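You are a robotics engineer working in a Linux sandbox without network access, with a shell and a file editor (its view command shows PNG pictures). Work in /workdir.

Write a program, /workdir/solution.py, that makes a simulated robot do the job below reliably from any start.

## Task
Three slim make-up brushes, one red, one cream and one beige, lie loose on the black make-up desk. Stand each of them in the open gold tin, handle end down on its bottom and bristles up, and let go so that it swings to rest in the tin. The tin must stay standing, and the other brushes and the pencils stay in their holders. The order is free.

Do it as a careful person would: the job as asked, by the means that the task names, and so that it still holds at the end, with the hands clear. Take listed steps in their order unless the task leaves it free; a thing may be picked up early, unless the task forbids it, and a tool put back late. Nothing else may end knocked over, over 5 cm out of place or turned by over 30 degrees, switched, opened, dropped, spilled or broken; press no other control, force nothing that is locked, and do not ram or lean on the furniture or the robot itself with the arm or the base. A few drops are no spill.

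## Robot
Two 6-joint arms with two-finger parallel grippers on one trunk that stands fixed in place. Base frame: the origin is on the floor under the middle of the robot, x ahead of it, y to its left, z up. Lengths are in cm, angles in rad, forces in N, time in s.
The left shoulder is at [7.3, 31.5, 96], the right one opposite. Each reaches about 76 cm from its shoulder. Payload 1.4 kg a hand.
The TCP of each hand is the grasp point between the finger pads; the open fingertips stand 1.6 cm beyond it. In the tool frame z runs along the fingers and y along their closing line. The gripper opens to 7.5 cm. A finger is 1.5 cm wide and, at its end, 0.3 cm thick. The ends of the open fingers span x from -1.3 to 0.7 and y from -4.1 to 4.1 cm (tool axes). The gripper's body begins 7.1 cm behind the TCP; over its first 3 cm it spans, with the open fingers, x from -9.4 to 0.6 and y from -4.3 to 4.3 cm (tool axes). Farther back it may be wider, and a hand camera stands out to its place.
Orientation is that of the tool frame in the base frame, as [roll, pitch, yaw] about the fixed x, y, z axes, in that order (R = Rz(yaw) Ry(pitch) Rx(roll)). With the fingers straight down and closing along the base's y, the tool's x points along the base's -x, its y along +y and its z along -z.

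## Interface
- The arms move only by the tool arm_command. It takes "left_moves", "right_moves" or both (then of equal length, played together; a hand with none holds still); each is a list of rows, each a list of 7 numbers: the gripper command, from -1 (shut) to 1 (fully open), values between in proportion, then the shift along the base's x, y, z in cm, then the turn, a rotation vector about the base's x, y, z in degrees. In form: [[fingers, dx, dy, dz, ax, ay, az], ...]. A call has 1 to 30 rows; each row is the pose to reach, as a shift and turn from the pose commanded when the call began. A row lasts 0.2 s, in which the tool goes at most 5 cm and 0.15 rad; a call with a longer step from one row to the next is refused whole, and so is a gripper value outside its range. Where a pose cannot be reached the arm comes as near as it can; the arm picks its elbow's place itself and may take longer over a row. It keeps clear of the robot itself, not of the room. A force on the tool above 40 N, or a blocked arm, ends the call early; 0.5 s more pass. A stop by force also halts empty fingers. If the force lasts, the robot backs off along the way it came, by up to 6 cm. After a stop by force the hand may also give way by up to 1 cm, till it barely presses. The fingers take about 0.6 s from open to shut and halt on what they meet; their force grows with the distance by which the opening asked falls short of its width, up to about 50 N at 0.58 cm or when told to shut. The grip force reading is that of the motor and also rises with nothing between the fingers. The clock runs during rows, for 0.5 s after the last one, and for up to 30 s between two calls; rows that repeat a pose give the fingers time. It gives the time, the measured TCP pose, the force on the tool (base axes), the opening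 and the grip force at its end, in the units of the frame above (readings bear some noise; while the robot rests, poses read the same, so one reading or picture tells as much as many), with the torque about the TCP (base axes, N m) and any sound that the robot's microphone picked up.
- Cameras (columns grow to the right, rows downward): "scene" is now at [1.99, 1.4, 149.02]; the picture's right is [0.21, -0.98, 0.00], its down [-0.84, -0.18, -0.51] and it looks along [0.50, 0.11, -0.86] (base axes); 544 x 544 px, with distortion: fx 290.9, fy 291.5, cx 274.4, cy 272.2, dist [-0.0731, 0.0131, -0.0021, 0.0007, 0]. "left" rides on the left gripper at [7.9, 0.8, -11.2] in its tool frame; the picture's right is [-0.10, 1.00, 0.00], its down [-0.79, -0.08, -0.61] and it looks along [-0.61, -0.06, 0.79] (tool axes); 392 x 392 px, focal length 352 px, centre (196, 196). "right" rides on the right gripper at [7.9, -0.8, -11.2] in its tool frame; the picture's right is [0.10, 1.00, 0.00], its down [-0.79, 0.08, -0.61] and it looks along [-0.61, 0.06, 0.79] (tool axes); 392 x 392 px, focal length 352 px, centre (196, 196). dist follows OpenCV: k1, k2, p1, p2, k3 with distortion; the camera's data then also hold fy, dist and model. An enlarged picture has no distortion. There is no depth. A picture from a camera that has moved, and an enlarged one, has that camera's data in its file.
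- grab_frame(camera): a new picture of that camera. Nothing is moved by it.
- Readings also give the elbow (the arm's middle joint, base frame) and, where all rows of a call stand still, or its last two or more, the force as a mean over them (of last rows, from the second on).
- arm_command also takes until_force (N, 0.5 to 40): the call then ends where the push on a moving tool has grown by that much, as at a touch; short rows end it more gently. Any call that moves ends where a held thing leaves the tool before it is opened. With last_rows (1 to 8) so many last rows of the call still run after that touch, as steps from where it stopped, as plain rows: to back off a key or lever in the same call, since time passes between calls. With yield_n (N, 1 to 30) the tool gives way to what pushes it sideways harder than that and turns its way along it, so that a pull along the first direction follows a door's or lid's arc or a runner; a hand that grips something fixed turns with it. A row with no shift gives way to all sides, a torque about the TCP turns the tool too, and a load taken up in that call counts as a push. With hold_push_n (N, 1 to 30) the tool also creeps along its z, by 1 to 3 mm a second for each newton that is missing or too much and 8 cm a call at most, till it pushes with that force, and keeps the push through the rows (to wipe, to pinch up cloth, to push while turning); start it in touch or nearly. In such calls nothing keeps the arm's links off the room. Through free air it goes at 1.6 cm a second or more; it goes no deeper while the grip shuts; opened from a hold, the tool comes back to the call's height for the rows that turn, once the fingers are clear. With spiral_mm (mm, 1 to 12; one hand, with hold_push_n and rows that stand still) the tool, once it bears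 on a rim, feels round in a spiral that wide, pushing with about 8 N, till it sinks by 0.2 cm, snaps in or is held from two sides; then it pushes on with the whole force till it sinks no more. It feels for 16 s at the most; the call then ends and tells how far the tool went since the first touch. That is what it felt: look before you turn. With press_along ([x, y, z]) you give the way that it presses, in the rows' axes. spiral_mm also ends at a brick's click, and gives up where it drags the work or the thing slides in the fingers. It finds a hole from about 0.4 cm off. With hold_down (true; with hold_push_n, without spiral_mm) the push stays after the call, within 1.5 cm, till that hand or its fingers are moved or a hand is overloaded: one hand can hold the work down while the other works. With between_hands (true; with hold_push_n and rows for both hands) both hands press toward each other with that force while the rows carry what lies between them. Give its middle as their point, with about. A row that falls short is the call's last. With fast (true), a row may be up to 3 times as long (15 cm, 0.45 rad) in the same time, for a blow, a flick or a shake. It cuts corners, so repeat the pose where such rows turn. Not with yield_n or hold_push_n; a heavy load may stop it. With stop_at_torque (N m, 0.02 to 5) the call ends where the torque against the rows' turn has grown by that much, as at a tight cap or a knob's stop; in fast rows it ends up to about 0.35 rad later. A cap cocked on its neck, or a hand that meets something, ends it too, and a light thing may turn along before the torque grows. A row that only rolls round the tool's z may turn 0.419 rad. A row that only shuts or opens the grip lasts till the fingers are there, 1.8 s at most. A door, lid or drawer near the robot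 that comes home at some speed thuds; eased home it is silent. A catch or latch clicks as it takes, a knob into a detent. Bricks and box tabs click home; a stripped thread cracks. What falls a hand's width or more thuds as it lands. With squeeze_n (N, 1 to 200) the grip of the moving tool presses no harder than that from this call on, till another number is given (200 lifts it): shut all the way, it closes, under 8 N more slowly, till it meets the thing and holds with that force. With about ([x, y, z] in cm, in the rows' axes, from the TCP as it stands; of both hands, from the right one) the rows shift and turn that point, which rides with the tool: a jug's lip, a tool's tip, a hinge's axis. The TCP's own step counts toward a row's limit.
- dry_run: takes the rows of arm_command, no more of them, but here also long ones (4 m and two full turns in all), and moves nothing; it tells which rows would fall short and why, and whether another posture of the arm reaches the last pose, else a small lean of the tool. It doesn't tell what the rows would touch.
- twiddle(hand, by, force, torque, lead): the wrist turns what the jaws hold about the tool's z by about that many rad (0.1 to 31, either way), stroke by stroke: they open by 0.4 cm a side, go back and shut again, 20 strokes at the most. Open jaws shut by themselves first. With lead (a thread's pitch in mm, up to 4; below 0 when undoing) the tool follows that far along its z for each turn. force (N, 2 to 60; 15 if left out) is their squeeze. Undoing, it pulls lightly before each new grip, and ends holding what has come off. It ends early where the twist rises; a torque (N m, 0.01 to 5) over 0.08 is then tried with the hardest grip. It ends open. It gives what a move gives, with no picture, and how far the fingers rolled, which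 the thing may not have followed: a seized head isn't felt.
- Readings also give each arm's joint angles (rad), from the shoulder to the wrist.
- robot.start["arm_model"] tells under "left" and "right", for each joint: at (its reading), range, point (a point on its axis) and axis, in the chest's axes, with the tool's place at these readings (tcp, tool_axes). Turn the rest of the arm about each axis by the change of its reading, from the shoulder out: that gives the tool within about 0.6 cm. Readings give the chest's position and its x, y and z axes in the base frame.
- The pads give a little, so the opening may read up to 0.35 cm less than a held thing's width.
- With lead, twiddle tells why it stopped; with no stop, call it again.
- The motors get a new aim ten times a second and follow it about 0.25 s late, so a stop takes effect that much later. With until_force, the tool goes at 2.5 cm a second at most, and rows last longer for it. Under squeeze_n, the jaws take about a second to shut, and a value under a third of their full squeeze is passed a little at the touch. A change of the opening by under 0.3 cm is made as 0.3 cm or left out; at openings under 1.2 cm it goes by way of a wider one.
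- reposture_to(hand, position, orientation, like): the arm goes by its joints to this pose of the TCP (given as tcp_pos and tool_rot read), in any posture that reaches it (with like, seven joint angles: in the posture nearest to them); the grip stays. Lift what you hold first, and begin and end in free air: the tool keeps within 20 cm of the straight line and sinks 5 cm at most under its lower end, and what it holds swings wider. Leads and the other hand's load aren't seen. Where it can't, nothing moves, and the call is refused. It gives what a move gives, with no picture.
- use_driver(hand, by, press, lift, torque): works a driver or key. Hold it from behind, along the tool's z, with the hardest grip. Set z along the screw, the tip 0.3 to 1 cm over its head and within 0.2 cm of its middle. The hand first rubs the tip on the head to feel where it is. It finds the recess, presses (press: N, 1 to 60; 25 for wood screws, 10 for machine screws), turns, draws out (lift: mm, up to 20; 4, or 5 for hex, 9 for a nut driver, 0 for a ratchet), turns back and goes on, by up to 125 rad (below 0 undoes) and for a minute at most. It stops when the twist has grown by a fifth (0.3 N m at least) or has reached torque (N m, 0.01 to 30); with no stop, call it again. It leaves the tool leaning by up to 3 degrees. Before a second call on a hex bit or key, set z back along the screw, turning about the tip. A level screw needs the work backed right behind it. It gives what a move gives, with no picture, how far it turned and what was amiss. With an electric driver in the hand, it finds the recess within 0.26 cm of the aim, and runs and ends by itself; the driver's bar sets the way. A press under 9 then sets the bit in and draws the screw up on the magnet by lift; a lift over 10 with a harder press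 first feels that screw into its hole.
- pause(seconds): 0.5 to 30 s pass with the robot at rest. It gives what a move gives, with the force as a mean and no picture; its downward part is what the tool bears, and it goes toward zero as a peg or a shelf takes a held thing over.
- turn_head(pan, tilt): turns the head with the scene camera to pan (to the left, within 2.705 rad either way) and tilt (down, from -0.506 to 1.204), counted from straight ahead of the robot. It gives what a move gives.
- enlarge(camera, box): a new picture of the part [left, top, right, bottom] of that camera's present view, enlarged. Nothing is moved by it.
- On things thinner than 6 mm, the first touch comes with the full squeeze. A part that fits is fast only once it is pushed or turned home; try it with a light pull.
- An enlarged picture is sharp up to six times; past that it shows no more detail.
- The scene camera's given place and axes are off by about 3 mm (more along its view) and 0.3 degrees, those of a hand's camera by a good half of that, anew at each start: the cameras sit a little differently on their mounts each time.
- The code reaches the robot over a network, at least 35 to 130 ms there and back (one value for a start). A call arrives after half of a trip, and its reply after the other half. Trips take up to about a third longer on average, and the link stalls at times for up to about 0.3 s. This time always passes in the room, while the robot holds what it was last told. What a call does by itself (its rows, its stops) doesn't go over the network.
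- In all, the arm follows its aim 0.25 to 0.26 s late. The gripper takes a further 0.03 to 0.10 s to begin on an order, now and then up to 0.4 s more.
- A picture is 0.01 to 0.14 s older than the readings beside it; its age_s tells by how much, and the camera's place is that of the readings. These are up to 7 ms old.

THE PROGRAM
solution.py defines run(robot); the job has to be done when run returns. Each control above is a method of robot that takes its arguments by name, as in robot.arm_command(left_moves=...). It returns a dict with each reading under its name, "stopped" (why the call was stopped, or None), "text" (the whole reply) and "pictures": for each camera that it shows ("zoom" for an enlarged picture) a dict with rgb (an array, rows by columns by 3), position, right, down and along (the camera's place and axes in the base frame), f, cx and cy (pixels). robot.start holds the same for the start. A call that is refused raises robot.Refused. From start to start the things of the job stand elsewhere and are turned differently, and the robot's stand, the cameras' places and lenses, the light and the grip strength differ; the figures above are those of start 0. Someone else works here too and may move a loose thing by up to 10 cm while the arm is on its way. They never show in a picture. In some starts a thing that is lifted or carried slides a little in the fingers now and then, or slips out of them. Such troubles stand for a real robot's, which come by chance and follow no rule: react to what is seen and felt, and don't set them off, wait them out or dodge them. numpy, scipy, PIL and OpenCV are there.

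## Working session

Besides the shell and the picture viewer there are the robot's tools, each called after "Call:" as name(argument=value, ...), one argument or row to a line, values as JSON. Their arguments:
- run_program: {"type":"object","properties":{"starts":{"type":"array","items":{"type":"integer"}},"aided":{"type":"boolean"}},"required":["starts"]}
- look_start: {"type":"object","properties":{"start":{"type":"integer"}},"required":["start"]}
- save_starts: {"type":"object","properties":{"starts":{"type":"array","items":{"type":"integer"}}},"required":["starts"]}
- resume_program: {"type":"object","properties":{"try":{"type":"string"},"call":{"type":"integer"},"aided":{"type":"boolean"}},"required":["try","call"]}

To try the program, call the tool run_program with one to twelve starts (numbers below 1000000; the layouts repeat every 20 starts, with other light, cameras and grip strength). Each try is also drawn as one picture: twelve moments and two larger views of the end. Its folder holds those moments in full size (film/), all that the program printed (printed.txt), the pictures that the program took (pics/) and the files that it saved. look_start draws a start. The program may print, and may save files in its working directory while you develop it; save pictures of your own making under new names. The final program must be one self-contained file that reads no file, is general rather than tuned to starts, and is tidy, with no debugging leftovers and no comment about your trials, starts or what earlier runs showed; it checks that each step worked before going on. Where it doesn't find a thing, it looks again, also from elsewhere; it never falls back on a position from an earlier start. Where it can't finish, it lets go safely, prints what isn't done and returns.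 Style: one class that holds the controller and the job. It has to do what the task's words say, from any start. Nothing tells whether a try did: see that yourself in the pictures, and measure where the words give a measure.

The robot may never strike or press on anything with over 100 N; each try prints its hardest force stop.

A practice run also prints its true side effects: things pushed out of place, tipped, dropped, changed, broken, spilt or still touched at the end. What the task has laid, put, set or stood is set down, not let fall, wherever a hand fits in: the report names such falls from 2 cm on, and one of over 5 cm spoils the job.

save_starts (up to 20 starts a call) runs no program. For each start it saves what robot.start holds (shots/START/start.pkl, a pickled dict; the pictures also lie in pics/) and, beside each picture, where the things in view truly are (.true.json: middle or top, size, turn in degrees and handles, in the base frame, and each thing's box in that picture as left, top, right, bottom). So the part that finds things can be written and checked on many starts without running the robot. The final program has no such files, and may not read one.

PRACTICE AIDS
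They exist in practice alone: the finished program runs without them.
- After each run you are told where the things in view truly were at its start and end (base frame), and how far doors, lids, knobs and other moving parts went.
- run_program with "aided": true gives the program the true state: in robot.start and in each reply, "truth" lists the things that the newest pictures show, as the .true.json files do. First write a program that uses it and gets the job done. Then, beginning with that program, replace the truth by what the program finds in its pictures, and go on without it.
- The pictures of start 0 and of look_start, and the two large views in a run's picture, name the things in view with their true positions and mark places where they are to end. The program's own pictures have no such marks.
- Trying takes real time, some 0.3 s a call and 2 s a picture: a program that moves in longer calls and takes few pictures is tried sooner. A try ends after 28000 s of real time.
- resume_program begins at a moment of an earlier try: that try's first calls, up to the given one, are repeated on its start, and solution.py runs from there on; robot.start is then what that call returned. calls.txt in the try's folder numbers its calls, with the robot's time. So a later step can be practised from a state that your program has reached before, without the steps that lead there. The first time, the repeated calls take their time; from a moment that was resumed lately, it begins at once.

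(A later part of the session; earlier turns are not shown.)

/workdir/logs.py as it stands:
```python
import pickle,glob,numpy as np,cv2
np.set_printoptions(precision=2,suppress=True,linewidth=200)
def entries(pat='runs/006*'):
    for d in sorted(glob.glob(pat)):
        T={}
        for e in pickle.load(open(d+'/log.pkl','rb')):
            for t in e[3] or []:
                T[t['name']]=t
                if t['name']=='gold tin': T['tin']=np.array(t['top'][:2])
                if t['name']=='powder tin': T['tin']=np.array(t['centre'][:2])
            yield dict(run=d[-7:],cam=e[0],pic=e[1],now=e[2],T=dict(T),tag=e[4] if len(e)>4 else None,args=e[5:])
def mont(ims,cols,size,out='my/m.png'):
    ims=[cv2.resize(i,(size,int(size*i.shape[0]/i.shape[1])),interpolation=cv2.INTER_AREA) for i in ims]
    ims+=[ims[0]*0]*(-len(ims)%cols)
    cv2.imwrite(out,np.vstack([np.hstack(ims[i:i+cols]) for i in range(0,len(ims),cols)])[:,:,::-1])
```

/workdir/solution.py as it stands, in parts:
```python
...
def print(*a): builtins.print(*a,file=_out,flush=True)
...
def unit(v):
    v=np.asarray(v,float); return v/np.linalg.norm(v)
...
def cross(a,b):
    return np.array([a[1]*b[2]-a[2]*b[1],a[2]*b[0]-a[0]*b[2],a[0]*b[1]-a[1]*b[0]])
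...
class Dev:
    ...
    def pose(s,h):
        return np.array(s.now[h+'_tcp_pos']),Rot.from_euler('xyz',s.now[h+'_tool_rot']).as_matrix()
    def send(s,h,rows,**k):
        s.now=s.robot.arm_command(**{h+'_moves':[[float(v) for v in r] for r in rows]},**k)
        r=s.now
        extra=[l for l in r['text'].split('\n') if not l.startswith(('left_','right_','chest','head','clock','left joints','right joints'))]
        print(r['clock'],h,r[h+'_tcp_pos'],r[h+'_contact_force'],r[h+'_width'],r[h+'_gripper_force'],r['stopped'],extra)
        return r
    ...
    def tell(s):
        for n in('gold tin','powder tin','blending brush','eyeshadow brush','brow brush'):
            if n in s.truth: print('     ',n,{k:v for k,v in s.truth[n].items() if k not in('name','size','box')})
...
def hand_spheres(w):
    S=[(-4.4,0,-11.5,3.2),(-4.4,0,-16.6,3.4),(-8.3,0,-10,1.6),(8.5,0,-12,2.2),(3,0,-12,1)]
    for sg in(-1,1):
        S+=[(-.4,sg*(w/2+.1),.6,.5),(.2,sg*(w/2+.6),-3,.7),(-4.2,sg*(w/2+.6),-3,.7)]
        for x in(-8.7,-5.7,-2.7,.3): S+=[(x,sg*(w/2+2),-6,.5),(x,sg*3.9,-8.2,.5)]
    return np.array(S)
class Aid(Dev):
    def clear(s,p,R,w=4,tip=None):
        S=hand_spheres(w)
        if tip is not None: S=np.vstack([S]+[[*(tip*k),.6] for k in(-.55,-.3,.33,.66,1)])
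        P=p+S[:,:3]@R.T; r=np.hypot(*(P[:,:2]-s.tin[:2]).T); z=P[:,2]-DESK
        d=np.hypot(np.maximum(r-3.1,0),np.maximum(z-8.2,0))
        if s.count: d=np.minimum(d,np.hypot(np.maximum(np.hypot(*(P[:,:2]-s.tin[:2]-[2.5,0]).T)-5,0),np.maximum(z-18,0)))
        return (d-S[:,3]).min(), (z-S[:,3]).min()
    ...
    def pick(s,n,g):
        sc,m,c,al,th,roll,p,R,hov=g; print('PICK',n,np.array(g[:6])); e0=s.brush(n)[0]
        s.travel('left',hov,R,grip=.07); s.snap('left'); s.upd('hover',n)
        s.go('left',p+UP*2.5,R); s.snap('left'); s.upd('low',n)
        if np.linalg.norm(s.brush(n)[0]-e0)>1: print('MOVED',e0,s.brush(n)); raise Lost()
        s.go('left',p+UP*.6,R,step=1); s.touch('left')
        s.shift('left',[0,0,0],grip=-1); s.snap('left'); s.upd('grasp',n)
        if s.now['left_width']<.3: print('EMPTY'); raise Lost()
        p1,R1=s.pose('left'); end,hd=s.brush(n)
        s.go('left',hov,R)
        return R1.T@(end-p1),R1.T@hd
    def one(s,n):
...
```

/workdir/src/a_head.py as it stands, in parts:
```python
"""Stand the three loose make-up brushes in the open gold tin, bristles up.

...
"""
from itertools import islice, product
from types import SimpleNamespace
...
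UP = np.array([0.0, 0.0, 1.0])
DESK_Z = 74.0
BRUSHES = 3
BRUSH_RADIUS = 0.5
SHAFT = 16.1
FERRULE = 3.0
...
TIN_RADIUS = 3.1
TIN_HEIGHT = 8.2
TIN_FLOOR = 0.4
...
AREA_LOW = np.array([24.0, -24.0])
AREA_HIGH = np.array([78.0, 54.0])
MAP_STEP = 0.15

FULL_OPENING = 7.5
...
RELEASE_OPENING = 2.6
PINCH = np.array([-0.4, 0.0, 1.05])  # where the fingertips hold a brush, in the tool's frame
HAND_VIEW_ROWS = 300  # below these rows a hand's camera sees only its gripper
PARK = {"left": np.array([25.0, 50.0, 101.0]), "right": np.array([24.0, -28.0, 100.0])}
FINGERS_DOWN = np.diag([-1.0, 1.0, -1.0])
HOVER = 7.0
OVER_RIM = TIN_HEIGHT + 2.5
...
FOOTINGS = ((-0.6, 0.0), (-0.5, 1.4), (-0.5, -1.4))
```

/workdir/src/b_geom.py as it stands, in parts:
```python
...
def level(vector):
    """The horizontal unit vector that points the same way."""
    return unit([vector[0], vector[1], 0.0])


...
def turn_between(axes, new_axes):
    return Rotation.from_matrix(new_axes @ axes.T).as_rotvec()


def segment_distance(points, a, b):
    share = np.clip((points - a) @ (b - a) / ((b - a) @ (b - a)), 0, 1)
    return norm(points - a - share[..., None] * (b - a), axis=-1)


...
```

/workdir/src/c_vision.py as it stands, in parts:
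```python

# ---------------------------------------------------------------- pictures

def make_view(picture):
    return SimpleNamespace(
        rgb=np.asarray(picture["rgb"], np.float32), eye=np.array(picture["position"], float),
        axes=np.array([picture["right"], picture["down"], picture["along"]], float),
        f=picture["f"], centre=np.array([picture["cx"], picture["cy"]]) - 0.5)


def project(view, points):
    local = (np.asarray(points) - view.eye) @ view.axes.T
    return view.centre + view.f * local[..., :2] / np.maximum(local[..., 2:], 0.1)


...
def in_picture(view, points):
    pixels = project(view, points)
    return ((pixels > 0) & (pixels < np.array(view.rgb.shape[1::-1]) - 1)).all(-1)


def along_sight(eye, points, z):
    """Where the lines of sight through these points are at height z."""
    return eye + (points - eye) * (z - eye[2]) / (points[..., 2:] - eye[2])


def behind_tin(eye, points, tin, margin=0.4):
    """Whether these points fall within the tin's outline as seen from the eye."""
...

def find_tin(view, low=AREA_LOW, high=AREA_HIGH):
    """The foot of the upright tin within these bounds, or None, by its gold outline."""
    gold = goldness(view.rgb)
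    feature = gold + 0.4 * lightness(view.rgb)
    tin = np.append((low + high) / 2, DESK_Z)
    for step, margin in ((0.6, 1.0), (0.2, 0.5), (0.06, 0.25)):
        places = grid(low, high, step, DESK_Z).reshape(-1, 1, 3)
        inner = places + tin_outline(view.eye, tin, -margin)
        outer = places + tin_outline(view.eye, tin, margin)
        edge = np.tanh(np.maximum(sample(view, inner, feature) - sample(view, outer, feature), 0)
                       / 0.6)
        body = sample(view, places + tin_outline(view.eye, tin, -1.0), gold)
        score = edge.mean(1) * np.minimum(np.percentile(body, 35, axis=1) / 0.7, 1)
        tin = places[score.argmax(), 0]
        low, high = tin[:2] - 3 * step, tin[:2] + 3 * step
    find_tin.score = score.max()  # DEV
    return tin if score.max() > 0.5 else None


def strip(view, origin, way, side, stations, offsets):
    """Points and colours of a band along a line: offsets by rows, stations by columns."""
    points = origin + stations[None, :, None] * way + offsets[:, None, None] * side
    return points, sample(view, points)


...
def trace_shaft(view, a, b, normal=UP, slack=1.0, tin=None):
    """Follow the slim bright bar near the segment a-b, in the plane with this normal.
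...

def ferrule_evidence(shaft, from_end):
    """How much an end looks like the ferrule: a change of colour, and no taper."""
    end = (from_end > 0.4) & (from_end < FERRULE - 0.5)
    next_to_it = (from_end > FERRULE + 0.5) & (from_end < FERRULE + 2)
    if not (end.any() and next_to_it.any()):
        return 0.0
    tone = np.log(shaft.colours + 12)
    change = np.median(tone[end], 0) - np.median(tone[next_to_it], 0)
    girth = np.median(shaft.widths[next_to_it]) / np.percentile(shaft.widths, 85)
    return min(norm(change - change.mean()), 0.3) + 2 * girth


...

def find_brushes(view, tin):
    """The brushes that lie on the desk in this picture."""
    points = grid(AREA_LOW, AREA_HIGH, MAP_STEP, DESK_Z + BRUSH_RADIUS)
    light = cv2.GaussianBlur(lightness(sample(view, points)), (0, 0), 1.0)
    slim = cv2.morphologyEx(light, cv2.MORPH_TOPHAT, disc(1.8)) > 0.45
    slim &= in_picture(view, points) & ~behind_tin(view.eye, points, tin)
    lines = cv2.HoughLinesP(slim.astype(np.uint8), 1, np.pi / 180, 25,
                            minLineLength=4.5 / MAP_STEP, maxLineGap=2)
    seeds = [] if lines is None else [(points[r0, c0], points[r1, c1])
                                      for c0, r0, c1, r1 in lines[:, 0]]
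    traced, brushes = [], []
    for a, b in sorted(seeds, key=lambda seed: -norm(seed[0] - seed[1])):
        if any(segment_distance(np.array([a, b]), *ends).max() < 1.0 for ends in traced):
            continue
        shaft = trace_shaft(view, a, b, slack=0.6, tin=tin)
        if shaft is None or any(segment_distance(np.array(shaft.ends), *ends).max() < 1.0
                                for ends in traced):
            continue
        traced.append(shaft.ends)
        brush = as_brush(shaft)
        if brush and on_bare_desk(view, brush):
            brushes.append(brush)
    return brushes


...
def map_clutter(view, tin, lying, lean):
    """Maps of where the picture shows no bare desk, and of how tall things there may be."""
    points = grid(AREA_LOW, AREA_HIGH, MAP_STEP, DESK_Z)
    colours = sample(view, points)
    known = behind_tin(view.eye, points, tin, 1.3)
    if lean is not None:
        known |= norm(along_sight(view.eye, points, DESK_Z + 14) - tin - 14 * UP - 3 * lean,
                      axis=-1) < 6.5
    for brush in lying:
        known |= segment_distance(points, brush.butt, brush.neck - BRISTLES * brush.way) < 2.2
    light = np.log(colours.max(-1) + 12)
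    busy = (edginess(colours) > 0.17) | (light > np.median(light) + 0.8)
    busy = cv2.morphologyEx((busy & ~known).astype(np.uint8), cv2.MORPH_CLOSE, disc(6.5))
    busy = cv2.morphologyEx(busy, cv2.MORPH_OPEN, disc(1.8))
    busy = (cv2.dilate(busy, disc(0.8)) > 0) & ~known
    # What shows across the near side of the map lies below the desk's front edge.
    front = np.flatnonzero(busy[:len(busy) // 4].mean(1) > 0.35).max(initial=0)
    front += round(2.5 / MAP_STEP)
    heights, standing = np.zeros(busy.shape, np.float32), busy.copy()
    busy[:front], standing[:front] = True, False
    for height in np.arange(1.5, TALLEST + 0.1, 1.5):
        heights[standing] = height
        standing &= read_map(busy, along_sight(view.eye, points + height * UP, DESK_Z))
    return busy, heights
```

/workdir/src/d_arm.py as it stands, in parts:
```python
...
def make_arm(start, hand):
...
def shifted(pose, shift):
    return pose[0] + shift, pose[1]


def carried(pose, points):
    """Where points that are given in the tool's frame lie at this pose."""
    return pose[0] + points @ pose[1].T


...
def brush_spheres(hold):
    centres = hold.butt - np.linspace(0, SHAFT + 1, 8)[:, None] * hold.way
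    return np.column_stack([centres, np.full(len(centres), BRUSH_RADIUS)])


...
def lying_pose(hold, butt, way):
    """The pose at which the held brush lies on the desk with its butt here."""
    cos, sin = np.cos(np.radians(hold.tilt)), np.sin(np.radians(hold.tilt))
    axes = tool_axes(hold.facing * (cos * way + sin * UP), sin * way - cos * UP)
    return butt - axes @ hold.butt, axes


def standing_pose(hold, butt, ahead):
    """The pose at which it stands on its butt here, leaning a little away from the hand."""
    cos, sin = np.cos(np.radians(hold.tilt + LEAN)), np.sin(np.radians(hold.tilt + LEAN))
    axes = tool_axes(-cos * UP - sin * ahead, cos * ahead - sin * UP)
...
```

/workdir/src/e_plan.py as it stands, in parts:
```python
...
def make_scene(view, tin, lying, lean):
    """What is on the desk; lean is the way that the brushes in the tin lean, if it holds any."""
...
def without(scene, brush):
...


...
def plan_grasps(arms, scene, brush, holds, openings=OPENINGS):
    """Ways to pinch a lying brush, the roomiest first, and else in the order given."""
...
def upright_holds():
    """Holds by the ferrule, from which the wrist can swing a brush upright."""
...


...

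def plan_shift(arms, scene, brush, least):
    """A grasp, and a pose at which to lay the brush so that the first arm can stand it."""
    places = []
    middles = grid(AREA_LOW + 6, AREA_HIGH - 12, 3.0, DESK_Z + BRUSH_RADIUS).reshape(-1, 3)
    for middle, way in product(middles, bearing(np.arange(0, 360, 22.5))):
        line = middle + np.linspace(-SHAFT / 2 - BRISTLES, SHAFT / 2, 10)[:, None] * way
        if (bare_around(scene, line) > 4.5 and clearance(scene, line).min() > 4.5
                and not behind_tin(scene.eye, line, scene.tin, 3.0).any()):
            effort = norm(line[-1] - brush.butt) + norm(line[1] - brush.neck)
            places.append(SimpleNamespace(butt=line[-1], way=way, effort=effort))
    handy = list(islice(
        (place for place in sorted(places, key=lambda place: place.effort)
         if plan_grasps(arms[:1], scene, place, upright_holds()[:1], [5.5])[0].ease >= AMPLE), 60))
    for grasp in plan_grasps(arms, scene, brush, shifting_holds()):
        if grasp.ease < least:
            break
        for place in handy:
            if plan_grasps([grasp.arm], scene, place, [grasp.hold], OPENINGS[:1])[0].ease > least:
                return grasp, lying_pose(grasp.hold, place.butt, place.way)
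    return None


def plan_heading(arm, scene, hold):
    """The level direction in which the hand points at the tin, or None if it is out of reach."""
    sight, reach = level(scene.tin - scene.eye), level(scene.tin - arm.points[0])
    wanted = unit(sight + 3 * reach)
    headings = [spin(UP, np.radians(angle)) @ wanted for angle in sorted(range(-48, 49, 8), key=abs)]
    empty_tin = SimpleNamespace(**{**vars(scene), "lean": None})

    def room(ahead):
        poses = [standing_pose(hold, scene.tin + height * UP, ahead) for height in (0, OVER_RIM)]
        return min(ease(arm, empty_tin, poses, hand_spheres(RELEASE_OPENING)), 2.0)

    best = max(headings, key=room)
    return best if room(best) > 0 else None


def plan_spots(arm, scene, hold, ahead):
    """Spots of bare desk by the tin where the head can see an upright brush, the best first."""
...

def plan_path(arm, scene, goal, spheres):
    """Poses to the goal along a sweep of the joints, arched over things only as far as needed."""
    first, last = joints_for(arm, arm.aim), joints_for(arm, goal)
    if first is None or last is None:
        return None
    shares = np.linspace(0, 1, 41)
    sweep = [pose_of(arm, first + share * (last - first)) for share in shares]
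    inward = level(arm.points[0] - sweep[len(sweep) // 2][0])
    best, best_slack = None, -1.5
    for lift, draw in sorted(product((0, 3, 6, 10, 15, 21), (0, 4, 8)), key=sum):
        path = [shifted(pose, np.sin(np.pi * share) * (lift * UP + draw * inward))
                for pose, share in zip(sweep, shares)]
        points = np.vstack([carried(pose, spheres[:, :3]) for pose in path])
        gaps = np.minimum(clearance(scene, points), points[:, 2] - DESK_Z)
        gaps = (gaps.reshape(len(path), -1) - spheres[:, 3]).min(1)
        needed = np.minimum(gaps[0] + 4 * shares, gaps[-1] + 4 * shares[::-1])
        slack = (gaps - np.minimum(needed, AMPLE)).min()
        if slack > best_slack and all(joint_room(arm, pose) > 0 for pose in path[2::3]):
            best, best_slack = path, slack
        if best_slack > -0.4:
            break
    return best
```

```bash
cd /workdir && cat > src/f_job.py <<'E'

# ---------------------------------------------------------------- controller and job

class BrushTidier:
    """Drives the robot through the job. A step that did not work raises RuntimeError."""

    def __init__(self, robot):
        self.robot = robot
        self.readings = robot.start
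        self.arms = [make_arm(robot.start, hand) for hand in ("left", "right")]
        for arm in self.arms:
            arm.aim = self.pose(arm)
        self.head = None
        self.scene = None
        self.lean = None
        self.pickup = None
        self.stood = 0

    # ---- moving

    def pose(self, arm):
        return (np.array(self.readings[arm.hand + "_tcp_pos"]),
                Rotation.from_euler("xyz", self.readings[arm.hand + "_tool_rot"]).as_matrix())

    def has_brush(self, arm):
        return 0.35 < self.readings[arm.hand + "_width"] < 1.35

    def follow(self, arm, path, stride=3.5):
        """Play a finely divided path, at most stride cm to a row."""
        stops = [arm.aim]
        for pose, later in zip(path, path[1:]):
            if (norm(later[0] - stops[-1][0]) > stride
                    or norm(turn_between(stops[-1][1], later[1])) > 0.13):
                stops.append(pose)
        stops.append(path[-1])
        fingers = 2 * arm.opening / FULL_OPENING - 1
        for first in range(1, len(stops), 30):
            part = stops[first:first + 30]
            rows = np.array([[fingers, *(position - arm.aim[0]),
                              *np.degrees(turn_between(arm.aim[1], axes))]
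                             for position, axes in part])
            self.readings = self.robot.arm_command(**{arm.hand + "_moves": rows.tolist()})
            stopped = self.readings["stopped"]
            fell_short = stopped or "out of reach" in self.readings["text"]
            arm.aim = self.pose(arm) if fell_short else part[-1]
            if stopped:
                raise RuntimeError(stopped)
            if arm.holding and not self.has_brush(arm):
                raise RuntimeError("the brush slipped out of the fingers")

    def move(self, arm, goal, stride=3.5):
        """Go straight to a pose."""
        position, axes = arm.aim
        shares = np.linspace(0, 1, 41)[1:, None]
        turns = Rotation.from_rotvec(shares * turn_between(axes, goal[1])).as_matrix()
        self.follow(arm, list(zip(position + shares * (goal[0] - position), turns @ axes)), stride)

    def travel(self, arm, goal, hold=None):
        """Go to a pose, clear of the things on the desk."""
        spheres = hand_spheres(max(arm.opening, 2 * BRUSH_RADIUS))
        if hold:
            spheres = np.vstack([spheres, brush_spheres(hold)])
        path = plan_path(arm, self.scene, goal, spheres)
        if path is None:
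            raise RuntimeError("there is no clear path for the hand")
        self.follow(arm, path)

    def lower(self, arm, goal, point, step=0.5):
        """Go down to a pose by steps; True if this point of the tool is halted on the way.

        Friction swamps the force readings, so a touch is told by the tool staying behind.
        """
        start = arm.aim[0]
        count = max(round(norm(goal[0] - start) / step), 1)
        height = carried(self.pose(arm), point)[2]
        for position in np.linspace(start, goal[0], count + 1)[1:]:
            self.move(arm, (position, goal[1]), stride=0.7 * step)
            before, height = height, carried(self.pose(arm), point)[2]
            if before - height < 0.4 * step and height - carried(arm.aim, point)[2] > 1.15:
                return True
        return False

    def set_fingers(self, arm, opening):
        arm.opening, arm.holding = opening, False
        self.move(arm, arm.aim)

    def let_go(self, arm):
        self.set_fingers(arm, max(arm.opening, RELEASE_OPENING))
        self.move(arm, shifted(arm.aim, 1.5 * UP - 7.5 * arm.aim[1][:, 2]), stride=2.0)

    def park(self, arm):
        goal = PARK[arm.hand], FINGERS_DOWN
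        if self.scene is None:
            self.move(arm, goal)
        elif norm(arm.aim[0] - goal[0]) > 1:
            self.travel(arm, goal)

    # ---- looking

    def face(self, point):
        sight = point - np.array(self.robot.start["pictures"]["scene"]["position"])
        self.readings = self.robot.turn_head(
            pan=float(np.arctan2(sight[1], sight[0])),
            tilt=float(min(np.arctan2(-sight[2], norm(sight[:2])), 1.15)))
        self.head = make_view(self.robot.grab_frame(camera="scene")["pictures"]["scene"])

    def look(self, point, zoom):
        """An enlarged picture from the head, centred on this point."""
        size = len(self.head.rgb)
        half = size / zoom / 2
        centre = np.clip(project(self.head, point), half, size - half)
        box = np.concatenate([centre - half, centre + half]).tolist()
        return make_view(self.robot.enlarge(camera="scene", box=box)["pictures"]["zoom"])

    def look_from_hand(self, arm):
        view = make_view(self.robot.grab_frame(camera=arm.hand)["pictures"][arm.hand])
        view.rgb = view.rgb[:HAND_VIEW_ROWS]
        return view

    def other_views(self):
        """Further pictures of the desk: closer ones from the head, then from each hand."""
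        for shares in product((0.28, 0.72), (0.22, 0.5, 0.78)):
            point = np.append(AREA_LOW + shares * (AREA_HIGH - AREA_LOW), DESK_Z)
            self.face(point)
            view = self.look(point, 3.8)
            self.face(AREA_MIDDLE)
            yield view
        for arm in self.arms:
            self.move(arm, (LOOKOUT[arm.hand], FINGERS_DOWN))
            view = self.look_from_hand(arm)
            self.park(arm)
            yield view

    def locate_tin(self, near):
        return find_tin(self.look(near + 5 * UP, 4.5), near[:2] - 12, near[:2] + 12)

    def tin_stayed(self):
        """Whether the tin is seen where it was; if it stands elsewhere, its place is noted."""
        before, tin = self.scene.tin, self.locate_tin(self.scene.tin)
        if tin is None:
            return False
        self.scene.tin = tin
        return norm(tin - before) < 0.7

    def survey(self):
        """With the arms out of the way, find the tin and the brushes that still lie about."""
        for arm in self.arms:
            self.park(arm)
        overview = self.look(AREA_MIDDLE, 2.3)
        tin, lying = None, []
        for view in chain([overview], self.other_views()):
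            seen = find_tin(view)
            if tin is None and seen is not None:
                tin = self.locate_tin(seen)
            if tin is None:
                continue
            if seen is not None and norm(seen - tin) < 8:
                view = realigned(view, seen, tin)
            lying = find_brushes(view, tin, self.lean)
            if lying or self.stood == BRUSHES:
                break
        if tin is None:
            raise RuntimeError("no upright gold tin is to be seen")
        self.scene = make_scene(overview, tin, lying, self.lean)
        self.stood = max(min(self.stood, BRUSHES - len(lying)), 0)
        if not lying and self.stood < BRUSHES:
            raise RuntimeError("no further brush is to be seen on the desk")

    def refind(self, arm, brush, slack):
        """The brush as the hand's camera sees it, which takes out the error of the arm."""
        shaft = trace_shaft(self.look_from_hand(arm), brush.neck, brush.butt, slack=slack + 0.5)
        if shaft is None:
            raise RuntimeError("the brush is not under the hand")
        neck, butt = shaft.ends
        way, length = unit(butt - neck), norm(brush.butt - brush.neck)
        butts = np.array([neck + length * way, butt])[shaft.seen]
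        expected = neck + ((brush.butt - neck) @ way) * way
        butt = min(butts, key=lambda end: norm(end - expected), default=expected)
        if (segment_distance(butt - length / 2 * way, brush.neck, brush.butt) > slack
                or norm(butt - expected) > 1.8 * slack or way @ brush.way < 0.98):
            raise RuntimeError("the brush does not lie where it was seen")
        return SimpleNamespace(butt=butt, neck=butt - length * way, way=way)

    # ---- the steps of the job

    def pick(self, brush, grasp):
        arm, hold = grasp.arm, grasp.hold

        def above(height):
            return shifted(lying_pose(hold, brush.butt, brush.way), height * UP)

        self.scene = without(self.scene, brush)
        arm.opening = grasp.opening
        self.travel(arm, above(HOVER))
        brush = self.refind(arm, brush, 2.5)
        self.move(arm, above(2.5))
        brush = self.refind(arm, brush, 1.0)
        self.move(arm, above(0.6), stride=1.0)
        if not self.lower(arm, above(-3.5), PINCH):
            raise RuntimeError("the fingers did not meet the desk")
        self.refind(arm, brush, 1.0)
        self.set_fingers(arm, 0.0)
        if not self.has_brush(arm):
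            raise RuntimeError("the fingers did not close on a brush")
        arm.holding = True
        self.pickup = hold, above(0)
        self.move(arm, above(4.5), stride=2.0)

    def lay(self, arm, hold, pose):
        self.travel(arm, shifted(pose, 4.5 * UP), hold)
        self.move(arm, shifted(pose, 1.0 * UP), stride=1.5)
        if not self.lower(arm, shifted(pose, -3.5 * UP), PINCH):
            raise RuntimeError("the brush did not meet the desk")
        self.let_go(arm)

    def gauge(self, arm, hold, ahead, spot):
        """Rest the upright brush on the desk, where the head sees exactly where its butt is.

        Gives how far the butt is from where the arm's readings put it, or None if it is not seen.
        """
        pose = standing_pose(hold, spot, ahead)
        self.travel(arm, shifted(pose, 5.5 * UP), hold)
        self.move(arm, shifted(pose, 2.5 * UP), stride=1.0)
        if not self.lower(arm, shifted(pose, -6 * UP), hold.butt):
            raise RuntimeError("the brush's butt did not meet the desk")
        butt, top = carried(self.pose(arm), hold.butt - np.outer([0, 7], hold.way))
        view = self.look(butt + 3 * UP, 6)
        self.move(arm, standing_pose(hold, butt + OVER_RIM * UP, ahead), stride=2.5)
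        seen = find_butt(view, butt, top)
        return None if seen is None else seen - butt

    def insert(self, arm, hold, ahead, error, footing):
        """Lower the butt to the tin's floor; if that fails, draw the brush out again."""
        foot = footing[0] * ahead + footing[1] * cross(UP, ahead)

        def at(offset):
            return standing_pose(hold, self.scene.tin + offset - error, ahead)

        self.move(arm, at(0.6 * foot + OVER_RIM * UP), stride=2.0)
        if not self.tin_stayed():
            return False
        top = arm.aim[0][2]
        if (not self.lower(arm, at(0.6 * foot + (TIN_HEIGHT - 2.2) * UP), hold.butt, 0.8)
                and self.tin_stayed()):
            if not self.lower(arm, at(foot + 4 * UP), hold.butt, 0.8):
                self.lower(arm, at(foot - 1.5 * UP), hold.butt, 0.6)
            self.tin_stayed()
            offset = carried(self.pose(arm), hold.butt) + error - self.scene.tin
            if offset[2] < TIN_FLOOR + 0.8 and norm(offset[:2]) < TIN_RADIUS:
                return True
        self.move(arm, shifted(arm.aim, (top - arm.aim[0][2]) * UP), stride=1.5)
        return False

    def stand(self, arm, hold):
        """Stand the held brush in the tin and let go of it."""
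        blind_spots = []
        for attempt in range(5):
            ahead = plan_heading(arm, self.scene, hold)
            if ahead is None:
                raise RuntimeError("the tin is out of reach")
            spot = next(spot for spot in plan_spots(arm, self.scene, hold, ahead)
                        if all(norm(spot - blind) > 3 for blind in blind_spots))
            error = self.gauge(arm, hold, ahead, spot)
            if error is None:
                blind_spots.append(spot)
                self.tin_stayed()
            elif norm(error[:2]) > 3.0:
                raise RuntimeError("the brush has shifted too far in the fingers")
            elif self.insert(arm, hold, ahead, error, FOOTINGS[(self.stood + attempt) % 3]):
                self.stood += 1
                self.lean = ahead
                self.let_go(arm)
                return
        raise RuntimeError("the brush did not get down to the tin's floor")

    def advance(self):
        """Stand one brush in the tin or, if none lies handily for that, lay one where it does."""
        if not self.stood:
            self.arms.sort(key=lambda arm: norm(arm.points[0] - self.scene.tin))
        lying = sorted(self.scene.lying, key=lambda brush: brush.neck[0])
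        for least in (1.5, 0.3):
            for brush in lying:
                scene = without(self.scene, brush)
                grasp = plan_grasps(self.arms[:1], scene, brush, upright_holds())[0]
                if brush.sure and grasp.ease > least:
                    self.pick(brush, grasp)
                    self.stand(grasp.arm, grasp.hold)
                    return
            for brush in lying:
                shift = plan_shift(self.arms, without(self.scene, brush), brush, least)
                if shift:
                    grasp, pose = shift
                    self.pick(brush, grasp)
                    self.lay(grasp.arm, grasp.hold, pose)
                    return
        raise RuntimeError("no hand can get at the remaining brushes")

    def recover(self):
        """Lay a held brush back where it came from, and draw the hands away."""
        for arm in self.arms:
            if arm.holding:
                self.readings = self.robot.pause(seconds=1.0)
            if arm.holding and self.has_brush(arm):
                self.lay(arm, *self.pickup)
            elif norm(arm.aim[0] - PARK[arm.hand]) > 1:
                self.let_go(arm)

    def tidy(self):
        self.face(AREA_MIDDLE)
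        setbacks, unsettled = [], False
        for _ in range(ROUNDS):
            try:
                if unsettled:
                    self.recover()
                    unsettled = False
                self.survey()
                if self.stood == BRUSHES:
                    print("All three brushes stand in the tin.")
                    return
                self.advance()
                setbacks.clear()
            except (RuntimeError, self.robot.Refused) as setback:
                print(f"Setback: {setback}.")
                setbacks.append(setback)
                unsettled = True
                if len(setbacks) == PATIENCE:
                    break
        self.give_up()

    def give_up(self):
        with suppress(RuntimeError, self.robot.Refused):
            self.recover()
        for arm in self.arms:
            with suppress(RuntimeError, self.robot.Refused):
                if arm.holding:
                    drop = DESK_Z - arm.aim[0][2]
                    self.lower(arm, shifted(arm.aim, drop * UP), PINCH)
                    self.let_go(arm)
                self.park(arm)
        print(f"Not done: only {self.stood} of {BRUSHES} brushes are known to stand in the tin.")


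def run(robot):
    BrushTidier(robot).tidy()
E
python - <<'E'
s=open('src/a_head.py').read()
s=s.replace("from itertools import islice, product","from contextlib import suppress\nfrom itertools import chain, islice, product")
s=s.replace("MAP_STEP = 0.15","AREA_MIDDLE = np.array([49.0, 14.0, DESK_Z])\nMAP_STEP = 0.15")
s=s.replace("FINGERS_DOWN =",'LOOKOUT = {"left": np.array([36.0, 32.0, 104.0]), "right": np.array([34.0, -6.0, 104.0])}\nFINGERS_DOWN =')
s=s.rstrip()+"\nROUNDS = 20\nPATIENCE = 6  # setbacks in a row before giving up\n\n"
open('src/a_head.py','w').write(s)
s=open('src/c_vision.py').read()
s=s.replace('''def project(''','''def realigned(view, seen, true):
    """The view, turned so that a landmark which it shows at one place is at its true one."""
    turn = Rotation.from_rotvec(cross(unit(seen - view.eye), unit(true - view.eye)))
    return SimpleNamespace(**{**vars(view), "axes": turn.apply(view.axes)})


def project(''')
s=s.replace("score = edge.mean(1) *","edge *= in_picture(view, outer)\n        score = edge.mean(1) *")
s=s.replace('''def find_brushes(view, tin):
    """The brushes that lie on the desk in this picture."""''','''def find_butt(view, butt, top):
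    """Where an upright brush that is expected along butt-top rests on the desk, or None."""
    sight, way = unit(butt - view.eye), unit(top - butt)
    shaft = trace_shaft(view, butt, top, unit(sight - (sight @ way) * way), slack=2.5)
    find_butt.shaft = shaft  # DEV
    if (shaft is None or not shaft.seen[0] or norm(shaft.ends[0] - butt) > 6
            or unit(shaft.ends[1] - shaft.ends[0]) @ way < 0.96
            or not 0.5 < np.median(shaft.widths) < 1.3):
        return None
    return along_sight(view.eye, shaft.ends[0], DESK_Z) + BUTT_RADIUS * level(sight)


def behind_sheaf(eye, points, tin, lean):
    """Whether these points are seen where the brushes that stand in the tin show."""
    hidden = np.zeros(points.shape[:-1], bool)
    if lean is not None:
        for height, out, radius in ((10, 1.5, 3.5), (13, 3, 4.5), (16, 4, 5.5)):
            middle = tin + height * UP + out * lean
            hidden |= norm(along_sight(eye, points, middle[2]) - middle, axis=-1) < radius
    return hidden


def find_brushes(view, tin, lean):
    """The brushes that lie on the desk in this picture."""''')
s=s.replace('''~behind_tin(view.eye, points, tin)
    lines''','''~behind_tin(view.eye, points, tin)
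    slim &= ~behind_sheaf(view.eye, points, tin, lean)
    lines''')
s=s.replace('''    known = behind_tin(view.eye, points, tin, 1.3)
    if lean is not None:
        known |= norm(along_sight(view.eye, points, DESK_Z + 14) - tin - 14 * UP - 3 * lean,
                      axis=-1) < 6.5
''','''    known = behind_tin(view.eye, points, tin, 1.3) | behind_sheaf(view.eye, points, tin, lean)
''')
open('src/c_vision.py','w').write(s)
s=open('src/a_head.py').read().replace("SHAFT = 16.1","BUTT_RADIUS = 0.3\nSHAFT = 16.1"); open('src/a_head.py','w').write(s)
E
cat > dev.py <<'E'


# ------------------------------------------------ development recorder
import pickle, builtins, time, traceback
np.set_printoptions(precision=2, suppress=True, linewidth=200)
_LOG=[]; _OUT=open('out.txt','w'); _STACK=[]; _T={}
_N=('blending brush','eyeshadow brush','brow brush','powder tin','gold tin')
def note(*a): builtins.print(*a,file=_OUT,flush=True)
class _Spy:
    def __init__(s,robot): s.r=robot; s.start=robot.start; s.Refused=robot.Refused; s.n=0; s.now=robot.start
    def __getattr__(s,name):
        def call(**k):
            s.n+=1; r=getattr(s.r,name)(**k); T=r.pop('truth',None) or []
            for t in T:
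                if t['name'] in _N: _T[t['name']]=dict(t,n=s.n)
            if 'left_width' in r: s.now=r
            for c,p in (r.get('pictures') or {}).items():
                _LOG.append(dict(n=s.n,cam=c,pic=p,stack=list(_STACK),T=dict(_T),now={k:v for k,v in s.now.items() if k!='pictures'}))
                note('  #%d'%s.n,c,'/'.join(_STACK),[(t['name'][:3],t.get('centre',t.get('top')),t.get('tilt')) for t in T if t['name'] in _N])
            if name=='arm_command':
                h=list(k)[0][:-6]; note('  #%d'%s.n,r['clock'],h,len(k[h+'_moves']),r[h+'_tcp_pos'],r[h+'_contact_force'],r[h+'_width'],r['stopped'] or '',[l for l in r['text'].split('\n') if not l.startswith(('left_','right_','chest','head','clock'))] or '')
            return r
        return call
def _short(x):
    if isinstance(x,SimpleNamespace): return {k:_short(v) for k,v in vars(x).items() if k in('hand','arm','butt','way','along','tilt','facing','hold','opening','ease','sure','evidence','sides')}
    if isinstance(x,(tuple,list)): return [_short(v) for v in x[:3] if np.shape(v if isinstance(v,np.ndarray) else 0)!=(3,3)]
    if isinstance(x,(np.ndarray,np.floating,float)): return np.round(np.asarray(x,float),2).tolist()
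    return bool(x) if isinstance(x,np.bool_) else x
def _wrap(f,name,skip):
    def g(*a,**k):
        _STACK.append(name); t=time.process_time()
        if skip==1: note('>',name,*[_short(x) for x in a[2:]])
        try: r=f(*a,**k)
        except Exception as e: note('!',name,repr(e)); raise
        finally: _STACK.pop()
        if name in('refind','find_butt'): _LOG[-1]['args']=[_short(x) for x in a[1:]]; _LOG[-1]['res']=_short(r)
        if name=='lower': note('< lower',r,'lag %.2f'%(carried(a[0].pose(a[1]),a[3])-carried(a[1].aim,a[3]))[2],carried(a[0].pose(a[1]),a[3]))
        elif r is not None or skip!=1: note('<',name,_short(r) if name!='plan_path' else r and max(p[0][2] for p in r),'%.2f'%find_tin.score if name=='find_tin' else '','%.1fs'%(time.process_time()-t))
        return r
    return g
for _n in('survey','refind','pick','lay','gauge','insert','stand','recover','let_go'): setattr(BrushTidier,_n,_wrap(getattr(BrushTidier,_n),_n,1))
BrushTidier.lower=_wrap(BrushTidier.lower,'lower',0)
for _n in('find_tin','find_brushes','find_butt','plan_shift','plan_path','plan_heading'): globals()[_n]=_wrap(globals()[_n],_n,0)
def run(robot):
    try: BrushTidier(_Spy(robot)).tidy()
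    finally: pickle.dump(_LOG,open('log.pkl','wb'))
E
cat > build.py <<'E'
import sys,glob,re
s='\n\n\n'.join(open(f).read().strip('\n') for f in sorted(glob.glob('/workdir/src/*.py')))+'\n'
open('/workdir/prog.py','w').write(s)
if sys.argv[1:]==['final']: s=''.join(l for l in s.splitlines(True) if not l.rstrip().endswith('# DEV'))
else: s+=''.join(open('/workdir/'+f).read() for f in ['dev.py']+sys.argv[1:])
open('/workdir/solution.py','w').write(s)
E
python build.py && cat > /tmp/p.py <<'E'
import sys,time; sys.path.insert(0,'.')
from logs import *
from prog import *
import prog
st=pickle.load(open('shots/0/start.pkl','rb')); arms=[make_arm(st,h) for h in('left','right')]; done=set()
for e in entries():
    if e['tag']!='survey' or e['run'] in done: continue
    done.add(e['run']); v=make_view(e['pic']); tin=find_tin(v); B=find_brushes(v,tin,None); sc=make_scene(v,tin,B,None)
    v2=make_view(e['pic']); c=project(v,tin+4*UP).astype(int); v2.rgb[c[1]-45:c[1]+45,c[0]-35:c[0]+35]=40; t2=find_tin(v2)
    print(e['run'],tin,'false tin',find_tin.score,t2)
    for b in sorted(B,key=lambda b:b.neck[0]):
        t=time.time(); g=plan_grasps(arms[:1],without(sc,b),b,upright_holds())[0]; print('  ',b.butt,'ease %.2f'%g.ease,g.hold.along,g.hold.tilt,g.opening,end=' ')
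        if g.ease<1.5:
            r=plan_shift(arms,without(sc,b),b,1.5)
            if r: g,p=r; print('shift',g.arm.hand,g.hold.along,g.hold.tilt,g.hold.facing,'%.1f'%g.ease,carried(p,g.hold.butt),p[1]@g.hold.way,end='')
            else: print('NOSHIFT')
        sc=without(sc,b); h=upright_holds()[0]; a=plan_heading(arms[0],sc,h); sp=plan_spots(arms[0],sc,h,a)[0]; print(' head',a[:2],'spot',(sp-tin)[:2],end=' ')
        arms[0].aim=shifted(lying_pose(h,b.butt,b.way),4.5*UP); P=plan_path(arms[0],sc,standing_pose(h,sp+5.5*UP,a),np.vstack([hand_spheres(1),brush_spheres(h)]))
        print('path',P and round(max(p[0][2] for p in P),1),'%.1fs'%(time.time()-t)); sc.lean=a
E
python /tmp/p.py; grep -h lag runs/006*/out.txt | tr -d '[]' | awk '{printf "%.1f\n",$4}' | sort -n | uniq -c | tr '\n' ';' | tr -s ' '
```

```text
start22 [56.54 27.74 74.  ] false tin 0.32182413 None
   [39.93 17.03 74.5 ] ease 2.40 11.5 17 4.0  head [1.   0.08] spot [-1.81 -6.76] path 92.0 0.1s
   [46.6  28.47 74.5 ] ease 2.98 12.5 22 4.0  head [1.   0.08] spot [-4.5  -7.79] path 92.0 0.0s
   [47.46  7.15 74.5 ] ease -12.00 12.5 22 4.0 shift left 7 -10 1 3.0 [50.69  5.69 74.5 ] [0.71 0.71 0.  ] head [1.   0.08] spot [-4.5  -7.79] path None 0.6s
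start25 [53.62 18.34 74.  ] false tin 0.26069754 None
   [39.68 21.97 74.5 ] ease 2.91 12.5 22 4.0  head [ 0.99 -0.11] spot [-1.81 -6.76] path 92.0 0.1s
   [46.26 33.32 74.5 ] ease 0.56 12.5 17 2.6 shift left 7 0 -1 3.0 [48.08 31.44 74.5 ] [0.38 0.92 0.  ] head [ 0.99 -0.11] spot [-6.   10.39] path 92.0 0.5s
   [47.11 12.25 74.5 ] ease -12.00 12.5 22 4.0 shift left 7 0 1 3.0 [45.08 16.44 74.5 ] [0.38 0.92 0.  ] head [ 0.99 -0.11] spot [-6.   10.39] path None 0.5s
start28 [56.08 13.6  74.  ] false tin 0.18199828 None
   [39.68 22.6  74.5 ] ease 3.00 12.5 22 4.0  head [ 0.98 -0.19] spot [-3.5  -6.06] path 92.0 0.1s
   [46.33 33.98 74.5 ] ease 2.29 11.5 22 4.0  head [ 0.98 -0.19] spot [-6.   10.39] path 92.0 0.1s
   [47.12 12.8  74.5 ] ease -12.00 12.5 22 4.0 shift left 9 0 1 2.9 [48.08 16.44 74.5 ] [0.38 0.92 0.  ] head [ 0.98 -0.19] spot [-6.   10.39] path None 0.5s
start31 [57.08 33.8  74.  ] false tin 0.29912534 None
   [39.76 22.1  74.5 ] ease 2.95 12.5 22 4.0  head [0.98 0.18] spot [ 1.81 -6.76] path 92.0 0.1s
   [46.32 33.37 74.5 ] ease 3.00 12.5 22 4.0  head [0.98 0.18] spot [-4.5  -7.79] path 92.0 0.1s
   [47.15 12.38 74.5 ] ease -12.00 12.5 22 4.0 shift left 7 0 1 3.0 [48.08 16.44 74.5 ] [0.38 0.92 0.  ] head [0.98 0.18] spot [-4.5  -7.79] path None 0.6s
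start33 [61.6  11.86 74.  ] false tin 0.2546759 None
   [39.12 22.34 74.5 ] ease 3.00 12.5 22 4.0  head [ 0.98 -0.2 ] spot [-3.5  -6.06] path 92.0 0.1s
   [45.64 33.65 74.5 ] ease 3.00 12.5 22 4.0  head [ 0.98 -0.2 ] spot [-6.36 -6.36] path 92.0 0.1s
   [46.53 12.68 74.5 ] ease -12.00 12.5 22 4.0 shift left 9 0 1 3.0 [48.08 16.44 74.5 ] [0.38 0.92 0.  ] head [ 0.98 -0.2 ] spot [-6.36 -6.36] path None 0.5s
start34 [58.96 32.54 74.  ] false tin 0.35646468 None
   [44.52 22.08 74.5 ] ease 2.72 11.5 17 4.0  head [0.99 0.16] spot [ 0. -7.] path 92.0 0.1s
   [51.09 33.43 74.5 ] ease 2.93 11.5 22 4.0  head [0.99 0.16] spot [-4.5  -7.79] path 92.0 0.1s
   [52.04 12.28 74.5 ] ease -12.00 12.5 22 4.0 shift left 5 -10 1 3.0 [51.08 19.44 74.5 ] [0.38 0.92 0.  ] head [0.99 0.16] spot [-4.5  -7.79] path None 0.6s
start35 [64.42  9.24 74.  ] false tin 0.24320889 None
   [44.18 21.96 74.5 ] ease 2.84 11.5 17 4.0  head [ 0.97 -0.23] spot [-1.81 -6.76] path 92.0 0.1s
   [50.72 33.23 74.5 ] ease 3.00 11.5 22 4.0  head [ 0.97 -0.23] spot [-6.36 -6.36] path 92.0 0.1s
   [51.61 12.25 74.5 ] ease -12.00 12.5 22 4.0 shift left 7 -10 1 2.9 [56.69 11.69 74.5 ] [0.71 0.71 0.  ] head [ 0.97 -0.23] spot [-6.36 -6.36] path None 0.5s
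start37 [52.76  8.26 74.  ] false tin 0.27142686 None
   [39.1 17.3 74.5] ease 2.80 11.5 17 4.0  head [ 0.96 -0.29] spot [-2.33  8.69] path 92.0 0.1s
   [45.66 28.55 74.5 ] ease -0.40 11.5 22 4.0 shift left 5 0 1 2.9 [48.08 28.44 74.5 ] [0.38 0.92 0.  ] head [ 0.96 -0.29] spot [-3.11 11.59] path 92.0 0.5s
   [46.5   7.68 74.5 ] ease -12.00 12.5 22 4.0 shift left 9 -10 1 2.2 [45.08 16.44 74.5 ] [0.38 0.92 0.  ] head [ 0.96 -0.29] spot [-3.11 11.59] path None 0.4s
 1 -1.0; 5 -0.8; 5 -0.7; 13 -0.6; 16 -0.5; 15 -0.4; 11 -0.3; 13 -0.2; 8 -0.1; 6 -0.0; 10 0.0; 5 0.1; 8 0.2; 28 0.3; 44 0.4; 58 0.5; 52 0.6; 33 0.7; 24 0.8; 17 0.9; 9 1.0; 15 1.1; 11 1.2; 11 1.3; 20 1.4; 8 1.5; 19 1.6; 14 1.7; 12 1.8; 6 1.9; 4 2.0; 1 2.1; 1 2.2;
```

Call:
run_program(
  starts=[22,25,33],
  aided=true,
)

```text
start 22: the program ran to its end; ended at 196 s after 174 calls; force stops 0; side effects: none; picture: runs/007_start22/film.png
truly, at the start (base frame, cm): blending brush middle [46.1, 19.2, 74.5], turned 0.0 degrees; gold tin top [55.9, 27.7, 74.4], turned 149.0 degrees; brow brush middle [47.0, -1.0, 74.5], turned 0.0 degrees; eyeshadow brush middle [39.6, 8.4, 74.5], turned 0.0 degrees; foundation cap middle [39.9, -19.1, 83.0], turned 8.0 degrees; foundation bottle middle [39.9, -19.1, 78.3], turned 8.0 degrees; perfume cap middle [36.2, -24.2, 78.6], turned 20.0 degrees; powder tin middle [55.9, 27.7, 78.1], turned 149.0 degrees; body balm jar middle [51.3, 40.4, 77.6], turned 0.0 degrees; perfume bottle middle [36.2, -24.2, 75.9], turned 20.0 degrees; contour brush middle [50.6, 53.5, 82.2], turned 2.0 degrees; face mist bottle middle [40.4, -30.6, 79.9], turned -8.0 degrees; kabuki brush middle [46.2, -26.7, 77.5], turned 0.0 degrees; blush brush middle [44.3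, 58.2, 82.7], turned -1.0 degrees; lash glue box middle [51.8, -20.5, 75.0], turned 5.0 degrees; brush holder middle [45.9, 55.6, 78.2], turned 8.0 degrees
truly, at the end (base frame, cm): blending brush middle [58.2, 29.1, 82.6], turned 88.0 degrees; gold tin top [56.3, 27.7, 74.4], turned 152.0 degrees; brow brush middle [58.2, 27.0, 81.9], turned 118.0 degrees; eyeshadow brush middle [58.3, 28.0, 81.9], turned 99.0 degrees; face mist pump middle [40.4, -30.6, 87.3], slid to -0.0 (shut 0.0, open 0.5); foundation cap middle [39.9, -19.1, 83.0], turned 8.0 degrees; perfume cap middle [36.2, -24.2, 78.6], turned 20.0 degrees; blush brush middle [44.3, 58.2, 82.7], turned -1.0 degrees; string light button middle [1.1, 42.2, 109.2], slid to -0.0 (shut 0.0, open 0.3); face mist bottle middle [40.4, -30.6, 79.9], turned -8.0 degrees; perfume bottle middle [36.2, -24.2, 75.9], turned 20.0 degrees; foundation bottle middle [39.9, -19.1, 78.3], turned 8.0 degrees; contour brush middle [50.6, 53.5, 82.2], turned 2.0 degrees; powder compact lid middle [39.1, -39.2, 75.4], turned to -0.0 degrees (shut 0.0, open 125.0); fan brush middle [50.1, 59.2, 83.4], turned -2.0 degrees; kabuki brush middle [46.2, -26.7, 77.5], turned 0.0 degrees
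truly, parts that move: string light button slides from 0 (shut) to 3 (open) mm: -0 at the start, -0 to -0 on the way, -0 at the end; powder compact lid turns from 0 (shut) to 125 (open) degrees: -0 at the start, -0 to -0 on the way, -0 at the end; near tower top drawer slides from 0 (shut) to 270 (open) mm: 0 at the start, 0 to 0 on the way, 0 at the end; bulb mirror button slides from 0 (shut) to 3 (open) mm: -0 at the start, -0 to -0 on the way, -0 at the end; far tower top drawer slides from 0 (shut) to 270 (open) mm: 0 at the start, 0 to 0 on the way, 0 at the end; face mist pump slides from 0 (shut) to 5 (open) mm: -0 at the start, -0 to -0 on the way, -0 at the end
All three brushes stand in the tin.

start 25: the program ran to its end; ended at 226 s after 199 calls; force stops 0; side effects: none; picture: runs/007_start25/film.png
truly, at the start (base frame, cm): blending brush middle [46.1, 24.2, 74.5], turned 0.0 degrees; gold tin top [53.6, 18.6, 74.4], turned 33.0 degrees; brow brush middle [47.0, 4.0, 74.5], turned 0.0 degrees; eyeshadow brush middle [39.6, 13.4, 74.5], turned 0.0 degrees; body balm jar lid middle [51.3, 45.4, 80.5], turned 0.0 degrees; foundation cap middle [39.9, -14.1, 83.0], turned 8.0 degrees; body balm jar middle [51.3, 45.4, 77.6], turned 0.0 degrees; contour brush middle [50.6, 58.5, 82.2], turned 2.0 degrees; foundation bottle middle [39.9, -14.1, 78.3], turned 8.0 degrees; perfume cap middle [36.2, -19.2, 78.6], turned 20.0 degrees; face mist pump middle [40.4, -25.6, 87.3], slid to -0.0 (shut 0.0, open 0.5); powder tin middle [53.6, 18.6, 78.1], turned 33.0 degrees; perfume bottle middle [36.2, -19.2, 75.9], turned 20.0 degrees; brush holder middle [45.9, 60.6, 78.2], turned 8.0 degrees; braided hair piece middle [59.4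, 56.9, 81.3], turned 0.0 degrees; face mist bottle middle [40.4, -25.6, 79.9], turned -8.0 degrees
truly, at the end (base frame, cm): blending brush middle [56.3, 18.5, 82.4], turned 88.0 degrees; brow brush middle [55.5, 16.8, 82.6], turned 82.0 degrees; eyeshadow brush middle [55.8, 17.6, 81.9], turned 81.0 degrees; face mist pump middle [40.4, -25.6, 87.3], slid to -0.0 (shut 0.0, open 0.5); perfume cap middle [36.2, -19.2, 78.6], turned 20.0 degrees; face mist bottle middle [40.4, -25.6, 79.9], turned -8.0 degrees; foundation cap middle [39.9, -14.1, 83.0], turned 8.0 degrees; blush brush middle [44.3, 63.2, 82.7], turned -1.0 degrees; perfume bottle middle [36.2, -19.2, 75.9], turned 20.0 degrees; powder compact lid middle [39.1, -34.2, 75.4], turned to -0.0 degrees (shut 0.0, open 125.0); powder compact middle [39.1, -34.2, 74.5], turned 10.0 degrees; foundation bottle middle [39.9, -14.1, 78.3], turned 8.0 degrees; contour brush middle [50.6, 58.5, 82.2], turned 2.0 degrees; kabuki brush middle [46.2, -21.7, 77.5], turned 0.0 degrees; lipstick cap middle [48.8, -26.1, 79.4], turned 0.0 degrees; mascara wand middle [52.2, -26.0, 81.9], turned 0.0 degrees
truly, parts that move: face mist pump slides from 0 (shut) to 5 (open) mm: -0 at the start, -0 to -0 on the way, -0 at the end; eyeshadow palette lid turns from 0 (shut) to 125 (open) degrees: -0 at the start, -0 to -0 on the way, -0 at the end; powder compact lid turns from 0 (shut) to 125 (open) degrees: -0 at the start, -0 to -0 on the way, -0 at the end; bulb mirror button slides from 0 (shut) to 3 (open) mm: -0 at the start, -0 to -0 on the way, -0 at the end; far tower top drawer slides from 0 (shut) to 270 (open) mm: 0 at the start, 0 to 0 on the way, 0 at the end
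All three brushes stand in the tin.

start 33: the program ran to its end; ended at 210 s after 175 calls; force stops 0; side effects: none; picture: runs/007_start33/film.png
truly, at the start (base frame, cm): blending brush middle [46.1, 24.2, 74.5], turned 0.0 degrees; gold tin top [62.1, 11.6, 74.4], turned 156.0 degrees; brow brush middle [47.0, 4.0, 74.5], turned 0.0 degrees; eyeshadow brush middle [39.6, 13.4, 74.5], turned 0.0 degrees; foundation cap middle [39.9, -14.1, 83.0], turned 8.0 degrees; foundation bottle middle [39.9, -14.1, 78.3], turned 8.0 degrees; perfume cap middle [36.2, -19.2, 78.6], turned 20.0 degrees; perfume bottle middle [36.2, -19.2, 75.9], turned 20.0 degrees; face mist pump middle [40.4, -25.6, 87.3], slid to -0.0 (shut 0.0, open 0.5); body balm jar lid middle [51.3, 45.4, 80.5], turned 0.0 degrees; face mist bottle middle [40.4, -25.6, 79.9], turned -8.0 degrees; kabuki brush middle [46.2, -21.7, 77.5], turned 0.0 degrees; body balm jar middle [51.3, 45.4, 77.6], turned 0.0 degrees; lash glue box middle [51.8, -15.5, 75.0], turned 5.0 degrees; powder brush middle [61.0, -0.7, 82.7], turned 2.0 degrees; blotting paper pack middle [43.4, -30.4, 74.2], turned 28.0 degrees
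truly, at the end (base frame, cm): blending brush middle [64.6, 12.1, 82.4], turned 86.0 degrees; gold tin top [62.3, 11.5, 74.4], turned 157.0 degrees; brow brush middle [63.9, 10.2, 82.1], turned 71.0 degrees; eyeshadow brush middle [64.2, 11.1, 81.9], turned 77.0 degrees; face mist pump middle [40.4, -25.6, 87.3], slid to -0.0 (shut 0.0, open 0.5); string light button middle [1.1, 47.2, 109.2], slid to -0.0 (shut 0.0, open 0.3); perfume cap middle [36.2, -19.2, 78.6], turned 20.0 degrees; face mist bottle middle [40.4, -25.6, 79.9], turned -8.0 degrees; foundation cap middle [39.9, -14.1, 83.0], turned 8.0 degrees; blush brush middle [44.3, 63.2, 82.7], turned -1.0 degrees; perfume bottle middle [36.2, -19.2, 75.9], turned 20.0 degrees; powder compact lid middle [39.1, -34.2, 75.4], turned to -0.0 degrees (shut 0.0, open 125.0); powder compact middle [39.1, -34.2, 74.5], turned 10.0 degrees; foundation bottle middle [39.9, -14.1, 78.3], turned 8.0 degrees; contour brush middle [50.6, 58.5, 82.2], turned 2.0 degrees; kabuki brush middle [46.2, -21.7, 77.5], turned 0.0 degrees
truly, parts that move: face mist pump slides from 0 (shut) to 5 (open) mm: -0 at the start, -0 to -0 on the way, -0 at the end; string light button slides from 0 (shut) to 3 (open) mm: -0 at the start, -0 to -0 on the way, -0 at the end; powder compact lid turns from 0 (shut) to 125 (open) degrees: -0 at the start, -0 to -0 on the way, -0 at the end; bulb mirror button slides from 0 (shut) to 3 (open) mm: -0 at the start, -0 to -0 on the way, -0 at the end
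All three brushes stand in the tin.
```

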